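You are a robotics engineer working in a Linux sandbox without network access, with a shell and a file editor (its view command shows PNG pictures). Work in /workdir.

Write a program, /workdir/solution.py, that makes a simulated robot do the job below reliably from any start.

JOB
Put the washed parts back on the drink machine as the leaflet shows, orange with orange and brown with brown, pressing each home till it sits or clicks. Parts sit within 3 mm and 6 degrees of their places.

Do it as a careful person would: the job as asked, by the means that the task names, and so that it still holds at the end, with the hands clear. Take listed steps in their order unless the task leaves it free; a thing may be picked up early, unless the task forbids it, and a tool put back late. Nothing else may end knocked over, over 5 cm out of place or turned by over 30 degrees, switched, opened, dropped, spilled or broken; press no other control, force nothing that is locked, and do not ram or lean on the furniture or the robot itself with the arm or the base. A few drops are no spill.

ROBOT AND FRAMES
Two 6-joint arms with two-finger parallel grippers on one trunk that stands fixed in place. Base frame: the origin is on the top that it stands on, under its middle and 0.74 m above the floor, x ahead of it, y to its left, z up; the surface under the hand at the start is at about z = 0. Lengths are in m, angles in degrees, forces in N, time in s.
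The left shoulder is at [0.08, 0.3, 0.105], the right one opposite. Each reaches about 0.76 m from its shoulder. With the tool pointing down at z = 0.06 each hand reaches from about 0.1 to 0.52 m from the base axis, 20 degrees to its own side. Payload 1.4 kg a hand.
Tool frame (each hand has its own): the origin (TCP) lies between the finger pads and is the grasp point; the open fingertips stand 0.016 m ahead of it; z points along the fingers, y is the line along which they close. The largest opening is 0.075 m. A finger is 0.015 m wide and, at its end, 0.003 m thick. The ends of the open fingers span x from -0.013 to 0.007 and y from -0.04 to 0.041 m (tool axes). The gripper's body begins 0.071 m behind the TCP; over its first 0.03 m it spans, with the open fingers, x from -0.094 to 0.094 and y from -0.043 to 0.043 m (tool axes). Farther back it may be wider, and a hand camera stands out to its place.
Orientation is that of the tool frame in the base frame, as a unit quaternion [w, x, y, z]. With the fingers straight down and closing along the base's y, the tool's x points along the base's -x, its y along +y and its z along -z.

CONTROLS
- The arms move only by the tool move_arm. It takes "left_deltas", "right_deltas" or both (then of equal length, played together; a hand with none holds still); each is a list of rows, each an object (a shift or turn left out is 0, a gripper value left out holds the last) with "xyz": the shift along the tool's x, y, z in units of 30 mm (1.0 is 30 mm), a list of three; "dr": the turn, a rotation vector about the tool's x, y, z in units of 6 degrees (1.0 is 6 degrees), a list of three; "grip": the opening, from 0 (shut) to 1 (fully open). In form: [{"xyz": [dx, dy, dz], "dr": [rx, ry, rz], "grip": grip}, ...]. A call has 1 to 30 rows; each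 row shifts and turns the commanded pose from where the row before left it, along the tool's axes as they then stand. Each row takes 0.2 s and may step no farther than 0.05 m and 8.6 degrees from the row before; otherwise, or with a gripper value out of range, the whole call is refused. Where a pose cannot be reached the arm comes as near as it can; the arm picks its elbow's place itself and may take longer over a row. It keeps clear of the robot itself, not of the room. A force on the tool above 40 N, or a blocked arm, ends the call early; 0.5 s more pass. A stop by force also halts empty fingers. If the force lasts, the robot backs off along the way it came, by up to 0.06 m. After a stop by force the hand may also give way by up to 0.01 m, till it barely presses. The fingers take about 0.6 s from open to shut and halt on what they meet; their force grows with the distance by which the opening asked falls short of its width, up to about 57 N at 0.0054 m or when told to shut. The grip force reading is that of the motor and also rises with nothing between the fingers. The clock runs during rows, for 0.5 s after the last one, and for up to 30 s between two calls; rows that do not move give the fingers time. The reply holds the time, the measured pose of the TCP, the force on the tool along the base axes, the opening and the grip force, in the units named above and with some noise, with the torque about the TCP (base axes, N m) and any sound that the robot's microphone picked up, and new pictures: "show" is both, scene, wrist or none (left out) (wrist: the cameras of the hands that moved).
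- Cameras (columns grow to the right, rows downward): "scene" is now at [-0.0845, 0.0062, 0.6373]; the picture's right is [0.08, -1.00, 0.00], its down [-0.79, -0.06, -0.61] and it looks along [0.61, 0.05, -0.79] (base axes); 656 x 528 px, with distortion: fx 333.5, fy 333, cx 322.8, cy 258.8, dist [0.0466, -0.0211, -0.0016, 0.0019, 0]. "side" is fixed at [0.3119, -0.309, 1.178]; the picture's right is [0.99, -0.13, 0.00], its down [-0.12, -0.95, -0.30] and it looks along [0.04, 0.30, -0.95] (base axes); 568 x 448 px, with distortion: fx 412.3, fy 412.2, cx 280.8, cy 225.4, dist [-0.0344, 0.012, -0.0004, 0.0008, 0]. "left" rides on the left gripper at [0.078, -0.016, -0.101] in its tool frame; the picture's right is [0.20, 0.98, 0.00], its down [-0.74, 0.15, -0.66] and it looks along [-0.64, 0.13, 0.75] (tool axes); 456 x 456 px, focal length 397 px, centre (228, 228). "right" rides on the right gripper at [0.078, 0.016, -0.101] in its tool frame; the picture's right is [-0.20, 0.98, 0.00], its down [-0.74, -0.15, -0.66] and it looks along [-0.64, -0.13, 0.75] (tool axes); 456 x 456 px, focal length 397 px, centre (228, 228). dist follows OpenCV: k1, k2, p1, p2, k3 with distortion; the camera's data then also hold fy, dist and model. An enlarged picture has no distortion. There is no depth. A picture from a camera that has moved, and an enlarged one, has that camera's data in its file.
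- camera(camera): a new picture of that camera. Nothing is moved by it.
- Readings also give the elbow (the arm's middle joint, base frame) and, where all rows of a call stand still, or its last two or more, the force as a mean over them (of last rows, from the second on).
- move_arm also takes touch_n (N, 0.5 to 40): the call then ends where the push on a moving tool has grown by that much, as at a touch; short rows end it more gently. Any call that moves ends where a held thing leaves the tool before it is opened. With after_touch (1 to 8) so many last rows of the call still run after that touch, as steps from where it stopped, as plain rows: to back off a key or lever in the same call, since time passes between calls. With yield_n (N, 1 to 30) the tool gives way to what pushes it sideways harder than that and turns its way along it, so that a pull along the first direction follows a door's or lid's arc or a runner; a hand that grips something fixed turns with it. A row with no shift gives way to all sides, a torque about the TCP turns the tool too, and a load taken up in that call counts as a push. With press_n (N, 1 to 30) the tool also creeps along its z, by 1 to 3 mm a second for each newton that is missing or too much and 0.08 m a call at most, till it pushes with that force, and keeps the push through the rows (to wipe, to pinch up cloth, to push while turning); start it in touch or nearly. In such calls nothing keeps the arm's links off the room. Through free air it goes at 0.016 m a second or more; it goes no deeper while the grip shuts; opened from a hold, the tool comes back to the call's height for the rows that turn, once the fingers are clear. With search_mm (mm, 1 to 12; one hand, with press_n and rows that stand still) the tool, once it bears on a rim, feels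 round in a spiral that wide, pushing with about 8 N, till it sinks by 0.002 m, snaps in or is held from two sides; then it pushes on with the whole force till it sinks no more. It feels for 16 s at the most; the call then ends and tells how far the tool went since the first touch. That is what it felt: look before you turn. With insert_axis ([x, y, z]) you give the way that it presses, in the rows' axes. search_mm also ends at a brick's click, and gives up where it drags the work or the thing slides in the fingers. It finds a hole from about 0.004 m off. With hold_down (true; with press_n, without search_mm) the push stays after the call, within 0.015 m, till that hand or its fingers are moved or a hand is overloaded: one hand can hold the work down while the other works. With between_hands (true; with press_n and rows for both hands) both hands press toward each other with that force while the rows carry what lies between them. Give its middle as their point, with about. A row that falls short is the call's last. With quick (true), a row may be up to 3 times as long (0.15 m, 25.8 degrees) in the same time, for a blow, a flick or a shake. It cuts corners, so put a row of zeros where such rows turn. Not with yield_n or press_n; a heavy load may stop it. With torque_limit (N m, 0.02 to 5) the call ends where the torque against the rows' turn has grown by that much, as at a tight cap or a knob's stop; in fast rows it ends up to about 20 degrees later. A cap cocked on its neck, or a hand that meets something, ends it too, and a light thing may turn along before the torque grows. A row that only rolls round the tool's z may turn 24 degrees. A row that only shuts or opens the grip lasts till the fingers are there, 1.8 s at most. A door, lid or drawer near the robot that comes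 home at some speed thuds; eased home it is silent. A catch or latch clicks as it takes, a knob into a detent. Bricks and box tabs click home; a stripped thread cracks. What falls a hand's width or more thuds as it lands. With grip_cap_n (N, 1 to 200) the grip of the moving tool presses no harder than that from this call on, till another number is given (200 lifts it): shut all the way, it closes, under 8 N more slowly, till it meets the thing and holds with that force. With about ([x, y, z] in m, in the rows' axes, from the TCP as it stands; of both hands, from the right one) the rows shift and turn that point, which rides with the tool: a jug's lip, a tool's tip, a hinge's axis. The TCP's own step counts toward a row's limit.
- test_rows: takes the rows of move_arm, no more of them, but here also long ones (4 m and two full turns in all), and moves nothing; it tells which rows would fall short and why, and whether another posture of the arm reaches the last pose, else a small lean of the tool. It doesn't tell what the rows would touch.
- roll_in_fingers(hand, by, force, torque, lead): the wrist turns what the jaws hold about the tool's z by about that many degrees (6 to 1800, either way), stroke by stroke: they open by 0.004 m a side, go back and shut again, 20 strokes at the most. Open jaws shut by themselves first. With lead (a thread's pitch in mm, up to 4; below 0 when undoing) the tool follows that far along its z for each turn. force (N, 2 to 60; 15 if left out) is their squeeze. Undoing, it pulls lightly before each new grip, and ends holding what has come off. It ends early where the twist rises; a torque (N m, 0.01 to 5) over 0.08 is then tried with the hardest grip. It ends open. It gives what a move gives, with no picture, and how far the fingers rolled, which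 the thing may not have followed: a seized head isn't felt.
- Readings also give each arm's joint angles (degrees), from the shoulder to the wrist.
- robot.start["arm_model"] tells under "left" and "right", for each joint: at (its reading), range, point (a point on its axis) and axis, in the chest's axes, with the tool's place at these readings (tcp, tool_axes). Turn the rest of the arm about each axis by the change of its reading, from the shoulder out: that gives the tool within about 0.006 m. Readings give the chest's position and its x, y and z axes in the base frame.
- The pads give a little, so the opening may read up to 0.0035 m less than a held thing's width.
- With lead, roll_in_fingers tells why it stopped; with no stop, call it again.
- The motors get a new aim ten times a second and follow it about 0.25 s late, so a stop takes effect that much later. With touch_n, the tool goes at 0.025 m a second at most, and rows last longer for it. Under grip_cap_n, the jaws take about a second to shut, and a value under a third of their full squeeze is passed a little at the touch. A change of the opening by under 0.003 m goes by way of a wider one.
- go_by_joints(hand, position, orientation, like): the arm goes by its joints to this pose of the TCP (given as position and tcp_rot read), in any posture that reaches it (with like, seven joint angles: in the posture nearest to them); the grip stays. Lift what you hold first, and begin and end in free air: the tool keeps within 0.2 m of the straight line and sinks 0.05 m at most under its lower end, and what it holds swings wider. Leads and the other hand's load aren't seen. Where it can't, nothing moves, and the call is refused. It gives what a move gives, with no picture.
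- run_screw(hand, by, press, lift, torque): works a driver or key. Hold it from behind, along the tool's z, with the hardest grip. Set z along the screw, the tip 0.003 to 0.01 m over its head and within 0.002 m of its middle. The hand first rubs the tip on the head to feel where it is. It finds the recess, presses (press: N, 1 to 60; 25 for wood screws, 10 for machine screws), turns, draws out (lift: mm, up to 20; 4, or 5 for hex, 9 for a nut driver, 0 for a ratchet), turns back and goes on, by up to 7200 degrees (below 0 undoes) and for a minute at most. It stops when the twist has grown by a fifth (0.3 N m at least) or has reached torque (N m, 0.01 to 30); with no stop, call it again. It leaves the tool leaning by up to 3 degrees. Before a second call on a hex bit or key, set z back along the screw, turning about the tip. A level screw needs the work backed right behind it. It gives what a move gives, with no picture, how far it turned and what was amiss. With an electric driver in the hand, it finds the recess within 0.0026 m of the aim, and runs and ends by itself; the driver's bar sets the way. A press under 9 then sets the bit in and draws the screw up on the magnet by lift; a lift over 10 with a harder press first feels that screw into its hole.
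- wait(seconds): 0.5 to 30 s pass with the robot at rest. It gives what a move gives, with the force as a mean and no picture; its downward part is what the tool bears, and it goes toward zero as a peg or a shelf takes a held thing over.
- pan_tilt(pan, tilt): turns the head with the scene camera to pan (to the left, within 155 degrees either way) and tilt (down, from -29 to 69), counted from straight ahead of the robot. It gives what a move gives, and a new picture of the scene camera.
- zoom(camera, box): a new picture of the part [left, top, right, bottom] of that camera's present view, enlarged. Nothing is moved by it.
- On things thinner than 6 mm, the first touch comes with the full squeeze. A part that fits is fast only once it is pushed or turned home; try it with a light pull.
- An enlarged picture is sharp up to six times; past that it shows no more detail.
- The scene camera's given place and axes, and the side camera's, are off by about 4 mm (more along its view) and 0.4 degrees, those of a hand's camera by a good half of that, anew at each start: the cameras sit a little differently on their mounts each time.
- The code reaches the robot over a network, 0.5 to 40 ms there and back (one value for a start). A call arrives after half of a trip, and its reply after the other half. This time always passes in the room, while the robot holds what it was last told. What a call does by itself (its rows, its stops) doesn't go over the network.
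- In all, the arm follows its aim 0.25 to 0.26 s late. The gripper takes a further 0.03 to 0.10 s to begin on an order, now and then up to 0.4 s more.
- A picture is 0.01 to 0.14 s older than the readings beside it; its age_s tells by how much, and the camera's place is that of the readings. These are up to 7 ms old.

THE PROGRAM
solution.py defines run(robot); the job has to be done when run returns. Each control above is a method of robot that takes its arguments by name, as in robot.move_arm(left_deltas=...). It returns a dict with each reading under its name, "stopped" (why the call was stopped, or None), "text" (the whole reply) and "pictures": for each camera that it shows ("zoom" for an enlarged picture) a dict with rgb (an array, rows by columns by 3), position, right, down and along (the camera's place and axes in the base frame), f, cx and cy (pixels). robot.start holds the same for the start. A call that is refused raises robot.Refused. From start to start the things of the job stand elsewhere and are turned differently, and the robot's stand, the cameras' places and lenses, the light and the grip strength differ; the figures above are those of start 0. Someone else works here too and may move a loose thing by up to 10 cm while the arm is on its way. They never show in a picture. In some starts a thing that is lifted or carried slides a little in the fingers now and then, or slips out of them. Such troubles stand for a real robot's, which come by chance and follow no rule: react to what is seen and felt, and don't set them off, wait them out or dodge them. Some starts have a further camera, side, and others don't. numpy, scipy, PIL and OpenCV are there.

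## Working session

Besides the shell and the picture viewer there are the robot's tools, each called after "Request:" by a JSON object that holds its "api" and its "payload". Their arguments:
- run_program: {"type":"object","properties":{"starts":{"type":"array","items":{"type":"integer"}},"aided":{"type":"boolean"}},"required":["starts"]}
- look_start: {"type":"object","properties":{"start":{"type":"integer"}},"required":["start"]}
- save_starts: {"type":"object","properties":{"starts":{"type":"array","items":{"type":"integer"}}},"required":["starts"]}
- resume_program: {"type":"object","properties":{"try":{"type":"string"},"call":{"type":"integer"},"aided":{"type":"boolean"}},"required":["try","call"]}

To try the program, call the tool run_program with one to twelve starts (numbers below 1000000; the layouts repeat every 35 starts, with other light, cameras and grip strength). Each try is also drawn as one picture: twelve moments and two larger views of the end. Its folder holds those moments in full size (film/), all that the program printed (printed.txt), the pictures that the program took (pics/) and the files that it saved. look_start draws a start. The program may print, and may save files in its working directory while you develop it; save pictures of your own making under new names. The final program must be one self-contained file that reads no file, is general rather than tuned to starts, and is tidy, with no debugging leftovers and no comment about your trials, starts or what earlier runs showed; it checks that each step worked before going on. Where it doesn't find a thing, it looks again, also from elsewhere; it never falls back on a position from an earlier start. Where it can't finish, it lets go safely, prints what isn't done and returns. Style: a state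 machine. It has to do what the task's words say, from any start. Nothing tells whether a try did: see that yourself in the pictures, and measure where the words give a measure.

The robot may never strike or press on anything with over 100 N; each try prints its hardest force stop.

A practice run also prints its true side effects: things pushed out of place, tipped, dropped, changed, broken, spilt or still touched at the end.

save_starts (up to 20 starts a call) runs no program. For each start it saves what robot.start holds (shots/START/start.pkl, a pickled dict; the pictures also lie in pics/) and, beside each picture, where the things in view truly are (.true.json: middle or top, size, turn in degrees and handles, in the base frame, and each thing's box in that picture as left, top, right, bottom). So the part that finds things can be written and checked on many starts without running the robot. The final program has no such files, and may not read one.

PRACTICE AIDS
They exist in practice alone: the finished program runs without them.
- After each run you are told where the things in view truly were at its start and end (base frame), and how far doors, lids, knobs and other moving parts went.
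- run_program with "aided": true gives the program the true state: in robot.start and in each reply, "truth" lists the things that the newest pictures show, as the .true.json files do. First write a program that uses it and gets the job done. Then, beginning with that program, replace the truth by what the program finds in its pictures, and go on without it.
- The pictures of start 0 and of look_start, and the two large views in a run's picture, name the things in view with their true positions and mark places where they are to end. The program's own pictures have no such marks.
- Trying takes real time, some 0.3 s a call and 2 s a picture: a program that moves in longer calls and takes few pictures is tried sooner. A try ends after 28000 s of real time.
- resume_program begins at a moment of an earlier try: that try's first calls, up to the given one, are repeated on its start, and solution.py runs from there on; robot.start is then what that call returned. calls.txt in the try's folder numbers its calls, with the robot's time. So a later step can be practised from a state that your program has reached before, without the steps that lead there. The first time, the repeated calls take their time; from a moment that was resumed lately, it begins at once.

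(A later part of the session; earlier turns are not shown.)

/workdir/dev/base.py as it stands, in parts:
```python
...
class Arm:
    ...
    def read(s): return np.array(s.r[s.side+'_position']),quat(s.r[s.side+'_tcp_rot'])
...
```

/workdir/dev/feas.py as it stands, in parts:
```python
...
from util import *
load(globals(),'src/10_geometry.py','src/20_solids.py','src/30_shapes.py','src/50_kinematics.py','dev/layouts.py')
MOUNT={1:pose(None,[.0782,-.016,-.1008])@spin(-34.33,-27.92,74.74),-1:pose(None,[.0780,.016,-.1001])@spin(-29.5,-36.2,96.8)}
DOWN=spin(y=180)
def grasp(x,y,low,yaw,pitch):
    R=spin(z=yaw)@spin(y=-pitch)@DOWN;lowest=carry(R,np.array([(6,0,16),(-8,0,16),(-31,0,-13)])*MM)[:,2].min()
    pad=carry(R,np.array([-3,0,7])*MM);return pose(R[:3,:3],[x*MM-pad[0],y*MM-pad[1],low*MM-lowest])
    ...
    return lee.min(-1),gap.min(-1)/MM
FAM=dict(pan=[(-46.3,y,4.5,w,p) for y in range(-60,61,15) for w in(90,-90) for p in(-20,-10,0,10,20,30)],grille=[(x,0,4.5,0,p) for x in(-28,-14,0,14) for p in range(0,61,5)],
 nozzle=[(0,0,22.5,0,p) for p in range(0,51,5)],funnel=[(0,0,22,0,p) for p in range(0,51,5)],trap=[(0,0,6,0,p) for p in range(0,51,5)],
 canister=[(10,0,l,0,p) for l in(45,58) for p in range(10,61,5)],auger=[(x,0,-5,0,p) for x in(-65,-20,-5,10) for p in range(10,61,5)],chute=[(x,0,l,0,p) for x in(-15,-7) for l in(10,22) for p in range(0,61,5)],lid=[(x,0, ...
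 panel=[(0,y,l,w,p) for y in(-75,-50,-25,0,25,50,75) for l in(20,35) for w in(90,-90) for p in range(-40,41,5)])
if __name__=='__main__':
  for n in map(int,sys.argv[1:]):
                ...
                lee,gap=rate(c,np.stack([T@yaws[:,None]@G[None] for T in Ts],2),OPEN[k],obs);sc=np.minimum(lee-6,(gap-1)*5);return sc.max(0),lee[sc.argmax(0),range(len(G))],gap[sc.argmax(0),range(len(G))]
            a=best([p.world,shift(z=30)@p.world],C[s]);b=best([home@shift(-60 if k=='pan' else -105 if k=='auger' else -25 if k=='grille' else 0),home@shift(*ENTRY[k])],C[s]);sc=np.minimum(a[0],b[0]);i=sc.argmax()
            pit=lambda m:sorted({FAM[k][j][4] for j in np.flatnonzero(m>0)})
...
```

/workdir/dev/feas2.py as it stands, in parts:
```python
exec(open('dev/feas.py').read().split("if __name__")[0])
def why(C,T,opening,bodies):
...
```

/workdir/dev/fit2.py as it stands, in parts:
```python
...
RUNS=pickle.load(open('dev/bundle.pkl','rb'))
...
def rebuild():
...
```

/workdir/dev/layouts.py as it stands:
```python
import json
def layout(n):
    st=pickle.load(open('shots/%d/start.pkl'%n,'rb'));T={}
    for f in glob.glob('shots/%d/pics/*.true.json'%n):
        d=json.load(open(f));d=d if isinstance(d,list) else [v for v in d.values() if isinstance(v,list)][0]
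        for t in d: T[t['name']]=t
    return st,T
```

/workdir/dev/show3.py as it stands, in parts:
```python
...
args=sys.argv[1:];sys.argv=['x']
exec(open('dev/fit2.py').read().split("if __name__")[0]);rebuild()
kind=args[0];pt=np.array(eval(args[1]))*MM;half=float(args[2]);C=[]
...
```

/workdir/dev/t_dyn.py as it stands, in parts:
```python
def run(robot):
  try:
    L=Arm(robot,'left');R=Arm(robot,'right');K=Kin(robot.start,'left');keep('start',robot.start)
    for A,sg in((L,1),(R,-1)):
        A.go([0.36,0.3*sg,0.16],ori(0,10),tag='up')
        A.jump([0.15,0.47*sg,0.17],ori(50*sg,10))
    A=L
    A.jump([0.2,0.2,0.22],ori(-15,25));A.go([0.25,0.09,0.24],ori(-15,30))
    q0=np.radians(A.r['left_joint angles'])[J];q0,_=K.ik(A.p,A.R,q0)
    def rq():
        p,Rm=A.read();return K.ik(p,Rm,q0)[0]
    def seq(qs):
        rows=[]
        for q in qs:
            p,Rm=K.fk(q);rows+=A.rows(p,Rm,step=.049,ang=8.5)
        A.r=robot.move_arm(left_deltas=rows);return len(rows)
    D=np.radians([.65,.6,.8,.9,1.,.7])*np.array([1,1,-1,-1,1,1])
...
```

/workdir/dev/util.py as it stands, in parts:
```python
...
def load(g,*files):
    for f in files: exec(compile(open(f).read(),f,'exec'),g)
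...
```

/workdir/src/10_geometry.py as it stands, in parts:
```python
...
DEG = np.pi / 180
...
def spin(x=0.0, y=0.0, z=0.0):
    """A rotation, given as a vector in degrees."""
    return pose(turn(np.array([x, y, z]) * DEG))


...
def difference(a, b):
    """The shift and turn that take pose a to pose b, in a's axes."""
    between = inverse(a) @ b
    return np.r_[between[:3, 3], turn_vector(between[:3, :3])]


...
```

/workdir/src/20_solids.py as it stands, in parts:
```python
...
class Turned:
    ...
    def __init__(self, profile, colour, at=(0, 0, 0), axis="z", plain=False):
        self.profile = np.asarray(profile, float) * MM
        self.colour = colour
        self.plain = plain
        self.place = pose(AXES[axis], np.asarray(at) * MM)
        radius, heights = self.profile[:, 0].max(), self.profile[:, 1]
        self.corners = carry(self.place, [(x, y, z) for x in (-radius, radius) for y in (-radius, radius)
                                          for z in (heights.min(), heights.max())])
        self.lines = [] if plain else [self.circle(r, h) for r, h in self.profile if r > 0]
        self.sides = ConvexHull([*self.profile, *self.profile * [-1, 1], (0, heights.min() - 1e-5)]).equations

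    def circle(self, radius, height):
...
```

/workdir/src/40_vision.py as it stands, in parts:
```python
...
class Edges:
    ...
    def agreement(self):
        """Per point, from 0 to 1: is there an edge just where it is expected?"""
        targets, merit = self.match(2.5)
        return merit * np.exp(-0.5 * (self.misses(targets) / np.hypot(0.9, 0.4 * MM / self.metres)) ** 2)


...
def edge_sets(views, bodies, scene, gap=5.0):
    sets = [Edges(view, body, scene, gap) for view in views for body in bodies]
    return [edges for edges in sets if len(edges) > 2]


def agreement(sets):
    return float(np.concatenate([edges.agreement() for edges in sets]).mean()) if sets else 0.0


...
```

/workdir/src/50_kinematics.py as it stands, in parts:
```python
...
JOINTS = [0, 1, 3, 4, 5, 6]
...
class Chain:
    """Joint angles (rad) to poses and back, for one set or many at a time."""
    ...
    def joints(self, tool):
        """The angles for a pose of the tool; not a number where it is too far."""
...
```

```bash
cd /workdir; python3 - <<'E'
s=open('src/20_solids.py').read()
s=s.replace('''        self.sides = ConvexHull([*self.profile, *self.profile * [-1, 1], (0, heights.min() - 1e-5)]).equations
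''','''        section = np.vstack([self.profile, self.profile * [-1, 1]])
        self.sides = ConvexHull([*section, *section - [0, 1e-5]]).equations
''')
open('src/20_solids.py','w').write(s)
s=open('dev/feas.py').read()
s=s.replace("def grasp(x,y,low,yaw,pitch):\n    R=spin(z=yaw)@spin(y=-pitch)@DOWN;","def grasp(x,y,low,yaw,pitch,roll=0):\n    if roll: return spin(x=roll)@grasp(x,y,low,yaw,pitch)\n    R=spin(z=yaw)@spin(y=-pitch)@DOWN;")
s=s.replace("auger=[(x,0,-5,0,p) for x in(-65,-20,-5,10) for p in range(10,61,5)]","auger=[(x,0,-5,0,p,r) for x in(-65,-20,-5,10) for p in range(10,61,10) for r in(-30,-15,0,15,30)]")
s=s.replace("-25 if k=='grille'","-0 if k=='grille'").replace("grille=[(x,0,4.5,0,p)","grille=[(x,0,8,0,p)")
open('dev/feas.py','w').write(s)
E
python3 dev/feas2.py | head -22 | cut -c1-220;  python3 dev/feas.py 0 1 5 7 10 14 13
```

```text
pan 90 0 q [-2. 35. 80. 65. 90. 88.] lee 23 [(4.5, 'mat'), (12.5, 'table')] at [  6. -10.  16.] 
    q [ 64.   6. 121.  53.  90. 154.] lee -36 [(12.5, 'table'), (14.0, 'machine')] at [-12.   7.  16.] 
    q [ 76.   1. 126.  53.  90. 166.] lee -48 [(12.5, 'table'), (38.7, 'mast')] at [-12.   7.  16.]
pan 90 20 q [  6.  36.  77.  69. 110.  96.] lee 19 [(4.5, 'mat'), (12.5, 'table')] at [ 6.  7. 16.] 
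    q [ 68.  22. 100.  77.  97. 160.] lee -42 [(0.2, 'machine'), (12.5, 'table')] at [   8.  -19. -166.] 
    q [ 78.  19. 105.  76.  94. 169.] lee -51 [(12.5, 'table'), (38.6, 'mast')] at [ 6.  7. 16.]
pan -90 0 q [  9.  37.  78.  65.  90. -81.] lee 23 [(4.5, 'mat'), (12.5, 'table')] at [ 6. -7. 16.] 
    q [ 70.  21. 102.  57.  90. -20.] lee 31 [(0.3, 'machine'), (12.5, 'table')] at [ -96.   19. -166.] 
    q [ 79.  18. 106.  56.  90. -11.] lee 32 [(12.5, 'table'), (38.5, 'mast')] at [-12.   7.  16.]
pan -90 20 q [  0.  35.  79.  66.  70. -90.] lee 22 [(4.5, 'mat'), (12.5, 'table')] at [ 6.  7. 16.] 
    q [ 65.   4. 122.  35.  82. -23.] lee 38 [(12.5, 'table'), (16.2, 'machine')] at [ 6.  7. 16.] 
    q [ 77.  -0. 127.  34.  85. -13.] lee 33 [(12.5, 'table'), (40.0, 'base')] at [ 6.  7. 16.]
grille 1 40 [(0, "q [ 66.   2. 125.  34. 126.  60.] lee 35 [(-4.6, 'machine'), (11.5, 'pan')] at [-54.  13. -65.]"), (25, "q [ 71.   0. 125.  40. 127.  66.] lee 35 [(6.6, 'machine'), (8.8, 'pan')] at [-62.  29. -50.]")]
grille 1 45 [(0, "q [ 69.   1. 128.  31. 131.  61.] lee 32 [(-4.0, 'machine'), (11.1, 'pan')] at [-62.  29. -50.]"), (25, "q [ 74.  -0. 127.  37. 133.  67.] lee 30 [(8.8, 'pan'), (11.5, 'machine')] at [ 6.  7. 16.]")]
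grille 1 50 [(0, "q [ 71.   1. 131.  27. 136.  62.] lee 27 [(-4.2, 'machine'), (10.1, 'pan')] at [-62.  29. -50.]"), (25, "q [ 76.  -0. 129.  35. 138.  69.] lee 25 [(8.8, 'pan'), (15.8, 'machine')] at [ 6.  7. 16.]")]
grille 1 55 [(0, "q [ 74.   1. 133.  24. 142.  63.] lee 21 [(2.4, 'machine'), (10.4, 'pan')] at [-61.   9. -48.]"), (25, "q [ 79.   0. 131.  33. 143.  71.] lee 20 [(8.8, 'pan'), (16.0, 'mast')] at [ 6.  7. 16.]")]
grille 1 60 [(0, "q [ 76.   2. 135.  20. 147.  63.] lee 16 [(1.1, 'table'), (6.6, 'machine')] at [  85.  -17. -109.]"), (25, "q [ 81.   2. 133.  31. 149.  73.] lee 14 [(8.8, 'pan'), (9.1, 'table')] at [ 6.  7. 16.]")]
grille -1 40 [(0, "q [ 71.  18. 105.  41. 128.  66.] lee 35 [(-4.6, 'machine'), (11.5, 'pan')] at [-54.  13. -65.]"), (25, "q [ 75.  17. 105.  46. 128.  71.] lee 35 [(6.6, 'machine'), (8.8, 'pan')] at [-62.  29. -50.]")]
grille -1 45 [(0, "q [ 73.  18. 108.  38. 133.  67.] lee 30 [(-4.0, 'machine'), (11.1, 'pan')] at [-62.  29. -50.]"), (25, "q [ 77.  17. 107.  44. 134.  72.] lee 29 [(8.8, 'pan'), (11.5, 'machine')] at [ 6.  7. 16.]")]
grille -1 50 [(0, "q [ 75.  18. 110.  35. 138.  68.] lee 25 [(-4.2, 'machine'), (10.1, 'pan')] at [-62.  29. -50.]"), (25, "q [ 79.  17. 109.  42. 139.  74.] lee 24 [(8.8, 'pan'), (15.8, 'machine')] at [ 6.  7. 16.]")]
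grille -1 55 [(0, "q [ 77.  18. 113.  32. 143.  69.] lee 20 [(2.4, 'machine'), (10.4, 'pan')] at [-61.   9. -48.]"), (25, "q [ 81.  17. 111.  40. 144.  75.] lee 19 [(8.8, 'pan'), (20.5, 'machine')] at [ 6.  7. 16.]")]
grille -1 60 [(0, "q [ 79.  18. 115.  29. 148.  69.] lee 15 [(0.9, 'table'), (6.6, 'machine')] at [  85.   17. -108.]"), (25, "q [ 83.  18. 112.  38. 149.  77.] lee 14 [(8.8, 'pan'), (8.9, 'table')] at [ 6. -7. 16.]")]
layout 0 [array([386., 315.]), array([ 438., -253.])]
  pan       1 OK  (-46.3, -60, 4.5, -90, 20) pick lee 18 gap 4.5 place lee 41 gap 12.5 | pick -20..30 place -20..30
  grille   -1 NO  (-28, 0, 8, 0, 35) pick lee 59 gap -8.0 place lee 34 gap -4.4 | pick 15..40 place 55..55
  auger     1 OK  (10, 0, -5, 0, 30, -15) pick lee 30 gap 5.5 place lee 23 gap 12.2 | pick 10..50 place 10..60
  auger    -1 OK  (10, 0, -5, 0, 40, 15) pick lee 32 gap 5.5 place lee 28 gap 12.2 | pick 10..50 place 10..60
  panel    -1 NO  (0, -75, 20, 90, -40) pick lee -42 gap -1000.0 place lee -90 gap -1000.0 | pick -5..40 place 25..40
layout 1 [array([454., 312.]), array([ 453., -236.])]
  pan       1 NO  (-46.3, -60, 4.5, -90, 20) pick lee 1 gap 4.5 place lee 41 gap 12.5 | pick none place -20..30
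  grille   -1 NO  (-28, 0, 8, 0, 35) pick lee 53 gap -8.0 place lee 35 gap -4.4 | pick 15..40 place 55..55
  auger     1 OK  (10, 0, -5, 0, 40, -15) pick lee 34 gap 5.5 place lee 28 gap 12.2 | pick 10..50 place 10..60
  auger    -1 OK  (10, 0, -5, 0, 40, 15) pick lee 37 gap 5.5 place lee 28 gap 12.2 | pick 10..50 place 10..60
  panel    -1 NO  (0, -75, 20, 90, -40) pick lee -39 gap -1000.0 place lee -90 gap -1000.0 | pick 0..40 place 25..40
layout 5 [array([362., 314.]), array([ 429., -250.])]
  pan       1 OK  (-46.3, -60, 4.5, -90, 20) pick lee 21 gap 4.5 place lee 41 gap 12.5 | pick -20..30 place -20..30
  grille   -1 NO  (-28, 0, 8, 0, 35) pick lee 60 gap -8.0 place lee 35 gap -4.4 | pick 10..40 place 55..55
  auger     1 OK  (10, 0, -5, 0, 30, -15) pick lee 25 gap 5.5 place lee 23 gap 12.2 | pick 10..50 place 10..60
  auger    -1 OK  (10, 0, -5, 0, 40, 15) pick lee 29 gap 5.5 place lee 28 gap 12.2 | pick 10..50 place 10..60
  panel    -1 NO  (0, -75, 20, 90, -40) pick lee -47 gap -1000.0 place lee -90 gap -1000.0 | pick -10..40 place 25..40
layout 7 [array([394., 306.]), array([ 435., -248.])]
  pan       1 OK  (-46.3, -60, 4.5, -90, 20) pick lee 18 gap 4.5 place lee 41 gap 12.5 | pick -20..30 place -20..30
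  grille   -1 NO  (-28, 0, 8, 0, 35) pick lee 59 gap -8.0 place lee 35 gap -4.4 | pick 15..40 place 55..55
  auger     1 OK  (10, 0, -5, 0, 30, -15) pick lee 32 gap 5.5 place lee 23 gap 12.2 | pick 10..50 place 10..60
  auger    -1 OK  (10, 0, -5, 0, 40, 15) pick lee 31 gap 5.5 place lee 28 gap 12.2 | pick 10..50 place 10..60
  panel    -1 NO  (0, -75, 20, 90, -40) pick lee -47 gap -1000.0 place lee -90 gap -1000.0 | pick -5..40 place 25..40
layout 10 [array([431., 310.]), array([ 331., -241.])]
  pan       1 OK  (-46.3, -60, 4.5, -90, 20) pick lee 9 gap 4.5 place lee 41 gap 12.5 | pick -10..20 place -20..30
  grille   -1 NO  (-28, 0, 8, 0, 35) pick lee 37 gap -8.0 place lee 35 gap -4.4 | pick 0..40 place 55..55
  auger     1 OK  (10, 0, -5, 0, 40, -15) pick lee 29 gap 5.5 place lee 28 gap 12.2 | pick 10..50 place 10..60
  auger    -1 OK  (10, 0, -5, 0, 30, 15) pick lee 21 gap 5.5 place lee 24 gap 12.2 | pick 10..50 place 10..60
  chute    -1 NO  (-15, 0, 22, 0, 55) pick lee 1 gap -10.2 place lee 19 gap 11.6 | pick none place 40..60
  lid      -1 NO  (0, 0, 10, 0, 45) pick lee 5 gap 2.8 place lee 6 gap 7.1 | pick 10..40 place 45..65
  panel    -1 NO  (0, -75, 20, 90, -40) pick lee -32 gap -1000.0 place lee -90 gap -1000.0 | pick -5..40 place 25..40
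layout 14 [array([359., 311.]), array([ 382., -221.])]
  pan       1 OK  (-46.3, -60, 4.5, -90, 20) pick lee 21 gap 4.5 place lee 41 gap 12.5 | pick -20..30 place -20..30
  grille   -1 NO  (-28, 0, 8, 0, 35) pick lee 50 gap -8.0 place lee 35 gap -4.4 | pick 5..40 place 55..55
  auger     1 OK  (10, 0, -5, 0, 30, -15) pick lee 24 gap 5.5 place lee 23 gap 12.2 | pick 10..50 place 10..60
  auger    -1 OK  (10, 0, -5, 0, 30, 15) pick lee 33 gap 5.5 place lee 24 gap 12.2 | pick 10..50 place 10..60
  chute    -1 NO  (-7, 0, 10, 0, 40) pick lee 0 gap -31.6 place lee 8 gap 11.6 | pick 0..10 place 40..60
  panel    -1 NO  (0, -75, 20, 90, -40) pick lee -34 gap -1000.0 place lee -90 gap -1000.0 | pick none place 25..40
layout 13 [array([400., 198.]), array([ 364., -353.])]
  pan       1 OK  (-46.3, -60, 4.5, -90, 20) pick lee 18 gap 4.5 place lee 46 gap 12.5 | pick -20..30 place -20..30
  grille   -1 NO  (-28, 0, 8, 0, 35) pick lee 47 gap -8.0 place lee 33 gap -4.4 | pick 0..40 place none
  auger     1 OK  (10, 0, -5, 0, 40, -15) pick lee 29 gap 5.5 place lee 28 gap 12.2 | pick 10..50 place 10..60
  auger    -1 OK  (10, 0, -5, 0, 30, 15) pick lee 27 gap 5.5 place lee 23 gap 12.2 | pick 10..50 place 10..60
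  chute     1 NO  (-7, 0, 10, 0, 40) pick lee 0 gap -28.1 place lee 5 gap 11.6 | pick 0..15 place 45..60
  lid       1 NO  (-14, 0, 10, 0, 50) pick lee 9 gap -9.6 place lee 12 gap 7.1 | pick 10..45 place 50..65
  panel    -1 NO  (0, -75, 20, 90, -40) pick lee -59 gap -1000.0 place lee -31 gap -1000.0 | pick -15..40 place -40..40Exception ignored on flushing sys.stdout:
BrokenPipeError: [Errno 32] Broken pipe
```

```bash
cd /workdir
cat > dev/errs.py <<'E'
import sys;sys.path[:0]=['dev','.']
sys.argv=['x'];exec(open('dev/fit2.py').read().split("if __name__")[0]);rebuild()
load(globals(),'src/30_shapes.py','src/50_kinematics.py')
st=pickle.load(open('shots/0/start.pkl','rb'));C={h:Chain(st,h,s) for h,s in(('left',1),('right',-1))}
for R in RUNS:
    print([difference(np.eye(4),e.local)*U for e in R['eyes'].values()])
    for v,b,s in R['groups']:
        if not hasattr(v,'G'): continue
        a=agreement(edge_sets([v],b,s,8));h=v.side;q=np.array(v.r[h+'_joint angles'])[JOINTS]*DEG
        if a>.55: print(h[0],(q/DEG).round(),'%.2f'%a,((C[h].joints(v.hand.world)-q)/DEG).round(1),v.r[h+'_force'])
E
python3 dev/errs.py
```

```text
[array([-0.18,  1.03, -1.2 ,  0.07,  0.17,  0.3 ]), array([-0.3 ,  0.55,  0.28, -0.02, -0.  ,  0.01])]
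l [-23. -22. 124.  78.  89.  -4.] 0.78 [ 0.5  2.6 -0.3  1.4 -1.6  2.9] [4.9, 0.5, 3.6]
l [ 14. -25. 129.  76.  89.   4.] 0.65 [-2.6  2.6 -0.3  1.5 -1.1 -0.1] [0.8, 2.3, 3.5]
l [ -1. -28. 135.  67.  91.   6.] 0.64 [-1.3  3.  -0.3  1.5 -1.5  0.9] [4.3, -1.7, 2.8]
l [ 16.  -9. 109.  86.  89.  -2.] 0.73 [-1.9  2.4 -0.8  1.8 -0.5  1.1] [-4.0, 3.0, -4.3]
l [ 1.  8. 99. 81. 90. -9.] 0.66 [-0.7  2.6 -2.   3.  -1.1  1.7] [-5.7, -1.9, -3.4]
l [18. 20. 78. 85. 91. -1.] 0.65 [-1.8  2.4 -2.3  4.1 -0.5  1. ] [-11.3, 13.5, -1.9]
l [ 93. -17. 119.  58. 106.  51.] 0.70 [-3.5 -0.   2.1  2.6 -1.7 -1.2] [2.1, -0.1, 2.5]
l [100. -16. 129.  49. 124.  66.] 0.68 [-3.4 -0.6  2.7  1.5 -1.6 -1.6] [1.7, -3.0, 2.5]
l [ 85. -11.  90.  80. 105.  44.] 0.67 [-2.3 -0.1  2.1  2.7 -1.  -0.1] [-2.9, 3.7, -5.9]
l [66.  0. 79. 83. 99. 36.] 0.71 [-2.1  0.7  1.3  2.9 -0.9  0.1] [-2.7, 2.8, -4.8]
l [ 62.   7.  64.  85. 106.  38.] 0.71 [-1.8  0.7  1.2  2.6 -1.2  0.1] [-3.9, 5.5, -7.6]
r [-11.  -8. 122.  66.  89.  -2.] 0.69 [ 0.8  3.4 -3.4  3.4 -1.2  0.1] [0.9, 1.3, 2.2]
[array([ 0.18,  0.9 , -0.69, -0.08,  0.09, -0.2 ]), array([ 0.65,  0.24, -2.06, -0.11, -0.26, -0.01])]
l [ 28.  -8. 104.  79.  89.   0.] 0.67 [ 1.4 -3.2  1.6 -2.4  0.7  3.3] [3.0, -2.0, 3.5]
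l [ 28.  -8. 104.  79.  89.   0.] 0.68 [ 1.4 -2.9  1.4 -2.4  0.7  3.4] [1.5, -0.6, 0.7]
l [ 28.  -8. 104.  79.  89.   0.] 0.69 [ 1.3 -3.1  1.5 -2.4  0.6  3.2] [3.1, -1.5, 3.3]
l [ 28.  -8. 104.  79.  89.   0.] 0.68 [ 1.2 -3.2  1.7 -2.5  0.5  3.1] [2.1, -1.8, 2.2]
l [ 69. -14.  96.  74. 111.  41.] 0.68 [ 3.8 -1.9  0.6 -1.5  1.5  5.3] [-2.8, 2.6, -4.3]
l [ 56.  -5.  85.  76. 110.  38.] 0.69 [ 2.8 -2.3  1.3 -2.2  1.2  4.1] [-2.3, 4.2, -7.3]
r [ 69.  -4. 103.  80.  89.   8.] 0.68 [-1.9  0.9  0.4  0.3 -1.6  1.4] [-1.0, -5.6, -4.6]
r [ 69.  -4. 103.  80.  89.   8.] 0.77 [-2.3  1.1 -0.   0.8 -2.   1.1] [-1.2, -5.0, -4.5]
r [ 69.  -4. 103.  80.  89.   8.] 0.70 [-2.2  1.4 -0.6  1.3 -2.1  1.2] [-1.2, -5.2, -4.3]
r [ 69.  -4. 103.  80.  89.   8.] 0.62 [-2.1  1.5 -0.5  1.1 -1.9  1.1] [-2.5, -3.0, -2.6]
r [ 75.   5.  81.  75. 113.  46.] 0.66 [-1.4  1.2  0.2  0.6 -1.9  1.2] [-1.5, -1.7, -4.7]
r [ 64.  12.  64.  81. 113.  45.] 0.69 [-1.3  1.1  0.4  0.4 -1.6  1.6] [-4.3, -6.1, -7.8]
[array([-0.54,  0.73, -0.82, -0.14,  0.11,  0.13]), array([-0.59, -0.13, -0.83, -0.02,  0.39, -0.17])]
l [ 69.  -4. 104.  82.  90.   8.] 0.69 [ 3.7 -0.5  0.1 -2.5  2.7 -1. ] [-1.7, 5.2, -4.9]
l [ 69.  -4. 103.  82.  90.   9.] 0.68 [ 3.1 -0.6  0.2 -2.6  2.3 -1.5] [-1.0, 5.0, -4.0]
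l [ 69.  -4. 103.  82.  90.   9.] 0.66 [ 3.  -0.6  0.1 -2.6  2.2 -1.6] [-1.2, 5.5, -4.4]
l [ 69.  -4. 103.  82.  90.   9.] 0.70 [ 3.3 -0.1 -0.4 -2.3  2.4 -1.2] [-0.5, 4.3, -3.4]
l [ 70. -13.  96.  74. 112.  41.] 0.66 [ 4.9  0.1 -0.4 -1.1  4.1 -0.3] [-3.3, 4.0, -5.4]
l [ 56.  -5.  84.  76. 110.  37.] 0.65 [ 4.1 -0.9  0.4 -1.6  3.8 -1.2] [-3.7, 4.2, -7.2]
r [ 69.  -4. 104.  80.  89.   8.] 0.72 [ 2.7 -1.2  0.6 -3.3 -1.6 -0.7] [-0.7, -5.9, -4.2]
r [ 69.  -4. 104.  81.  89.   8.] 0.72 [ 2.5 -1.1  0.2 -3.  -1.8 -0.8] [-1.2, -5.9, -4.0]
r [ 69.  -4. 104.  81.  89.   8.] 0.71 [ 3.  -1.2  0.6 -3.3 -1.3 -0.1] [-1.5, -5.6, -4.2]
r [ 69.  -4. 103.  81.  89.   8.] 0.62 [ 2.7 -0.7  0.1 -3.  -1.5 -0.5] [-0.4, -4.9, -3.9]
r [ 81.   4. 108.  61. 121.  63.] 0.71 [ 2.2  0.3 -0.6 -1.3 -1.1 -0.9] [5.6, -12.1, 5.7]
r [ 64.  12.  66.  81. 113.  46.] 0.71 [ 2.5 -0.9  0.5 -2.4 -0.7 -1.1] [-3.5, -7.0, -8.4]
[array([ 0.43,  0.27, -0.85,  0.02, -0.08,  0.14]), array([ 0.16, -0.1 , -1.19,  0.08,  0.15, -0.07])]
l [ 69.  -4. 103.  81.  90.   8.] 0.72 [ 2.1 -1.   0.8 -2.6  0.6  3.3] [-1.1, 5.5, -5.0]
l [ 69.  -4. 103.  81.  90.   8.] 0.72 [ 1.8 -1.   0.8 -2.6  0.5  2.9] [-1.8, 5.1, -4.6]
l [ 69.  -4. 103.  81.  90.   8.] 0.71 [ 1.8 -1.1  1.  -2.7  0.5  2.8] [-0.9, 4.5, -3.1]
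l [ 69.  -4. 103.  81.  90.   8.] 0.67 [ 1.8 -0.9  0.8 -2.7  0.5  2.8] [-1.2, 4.4, -3.2]
l [ 79. -12. 123.  54. 122.  65.] 0.74 [ 2.   0.5 -0.1 -1.4  0.8  3.4] [1.6, 0.2, 2.5]
l [ 70. -13.  97.  74. 111.  41.] 0.69 [ 3.1 -0.1  0.2 -1.7  1.6  3.8] [-2.2, 1.6, -5.8]
l [ 57.  -4.  85.  76. 110.  38.] 0.70 [ 2.4 -0.5  0.5 -2.   1.3  3.1] [-4.1, 4.2, -6.2]
r [ 69.  -4. 104.  80.  89.   8.] 0.68 [ 1.  -0.5  0.2 -2.3  0.8  1.9] [-0.8, -6.0, -4.8]
r [ 69.  -4. 103.  80.  89.   8.] 0.68 [ 1.  -0.4  0.1 -2.3  0.8  2. ] [-1.5, -4.9, -4.9]
r [ 69.  -4. 103.  80.  89.   8.] 0.64 [ 0.9 -0.4  0.1 -2.4  0.7  1.8] [-1.2, -3.6, -4.3]
r [ 69.  -4. 103.  81.  89.   8.] 0.58 [ 0.7  0.4 -0.7 -1.8  0.5  1.7] [-1.8, -6.3, -3.4]
r [ 82.   5. 108.  55. 122.  67.] 0.68 [ 0.8 -0.2  0.3 -1.9  1.   1.6] [1.2, -5.9, -0.5]
r [ 75.   4.  80.  75. 113.  46.] 0.68 [ 1.5  0.1 -0.2 -1.8  1.2  2. ] [-0.9, -2.8, -4.2]
r [ 64.  13.  65.  81. 113.  46.] 0.69 [ 1.2 -0.1 -0.2 -1.9  1.   1.7] [-3.9, -7.9, -7.7]
```

```bash
cd /workdir && ls -la . src dev && wc -l src/*.py
```

```text
.:
total 48
drwxr-xr-x  8 agent agent 4096 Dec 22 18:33 .
drwxr-xr-x 22 root  root  4096 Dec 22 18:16 ..
drwxr-xr-x  2 agent agent 4096 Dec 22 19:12 dev
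-rw-r--r--  1 agent agent  781 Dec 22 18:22 mont.py
drwxr-xr-x  2 agent agent 4096 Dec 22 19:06 pics
drwxr-xr-x 11 agent agent 4096 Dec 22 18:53 runs
drwxr-xr-x 22 agent agent 4096 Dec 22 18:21 shots
-rw-r--r--  1 agent agent 5966 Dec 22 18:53 solution.py
drwxr-xr-x  2 agent agent 4096 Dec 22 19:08 src
drwxr-xr-x  3 agent agent 4096 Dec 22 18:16 start0

dev:
total 205756
drwxr-xr-x 2 agent agent      4096 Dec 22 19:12 .
drwxr-xr-x 8 agent agent      4096 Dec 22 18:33 ..
-rw-r--r-- 1 agent agent      2867 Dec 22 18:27 base.py
-rw-r--r-- 1 agent agent 100245891 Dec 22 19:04 bundle.pkl
-rw-r--r-- 1 agent agent 110333880 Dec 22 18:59 bundle0.pkl
-rw-r--r-- 1 agent agent       651 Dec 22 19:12 errs.py
-rw-r--r-- 1 agent agent      4763 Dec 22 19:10 feas.py
-rw-r--r-- 1 agent agent      1317 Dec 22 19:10 feas2.py
-rw-r--r-- 1 agent agent      1089 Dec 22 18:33 fit0.py
-rw-r--r-- 1 agent agent      3952 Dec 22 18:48 fit1.py
-rw-r--r-- 1 agent agent      1758 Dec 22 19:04 fit2.out
-rw-r--r-- 1 agent agent      5430 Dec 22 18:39 fit2.py
-rw-r--r-- 1 agent agent       439 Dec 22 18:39 fix.py
-rw-r--r-- 1 agent agent      1289 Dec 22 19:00 hand_fit.py
-rw-r--r-- 1 agent agent      1530 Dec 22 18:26 kin.py
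-rw-r--r-- 1 agent agent       301 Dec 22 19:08 layouts.py
-rw-r--r-- 1 agent agent      6839 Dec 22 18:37 models0.py
-rw-r--r-- 1 agent agent      4258 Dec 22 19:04 par.pkl
-rw-r--r-- 1 agent agent      4258 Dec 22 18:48 par_zoom.pkl
-rw-r--r-- 1 agent agent       593 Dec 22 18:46 show2.py
-rw-r--r-- 1 agent agent      1283 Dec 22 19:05 show3.py
-rw-r--r-- 1 agent agent      1569 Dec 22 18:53 t_dyn.py
-rw-r--r-- 1 agent agent       592 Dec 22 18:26 tri.py
-rw-r--r-- 1 agent agent       674 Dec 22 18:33 util.py

src:
total 52
drwxr-xr-x 2 agent agent  4096 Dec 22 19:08 .
drwxr-xr-x 8 agent agent  4096 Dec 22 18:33 ..
-rw-r--r-- 1 agent agent  2573 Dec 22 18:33 10_geometry.py
-rw-r--r-- 1 agent agent  8522 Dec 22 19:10 20_solids.py
-rw-r--r-- 1 agent agent  5879 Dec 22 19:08 30_shapes.py
-rw-r--r-- 1 agent agent 10467 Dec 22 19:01 40_vision.py
-rw-r--r-- 1 agent agent  5755 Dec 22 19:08 50_kinematics.py
  102 src/10_geometry.py
  174 src/20_solids.py
  131 src/30_shapes.py
  204 src/40_vision.py
  117 src/50_kinematics.py
  728 total
```

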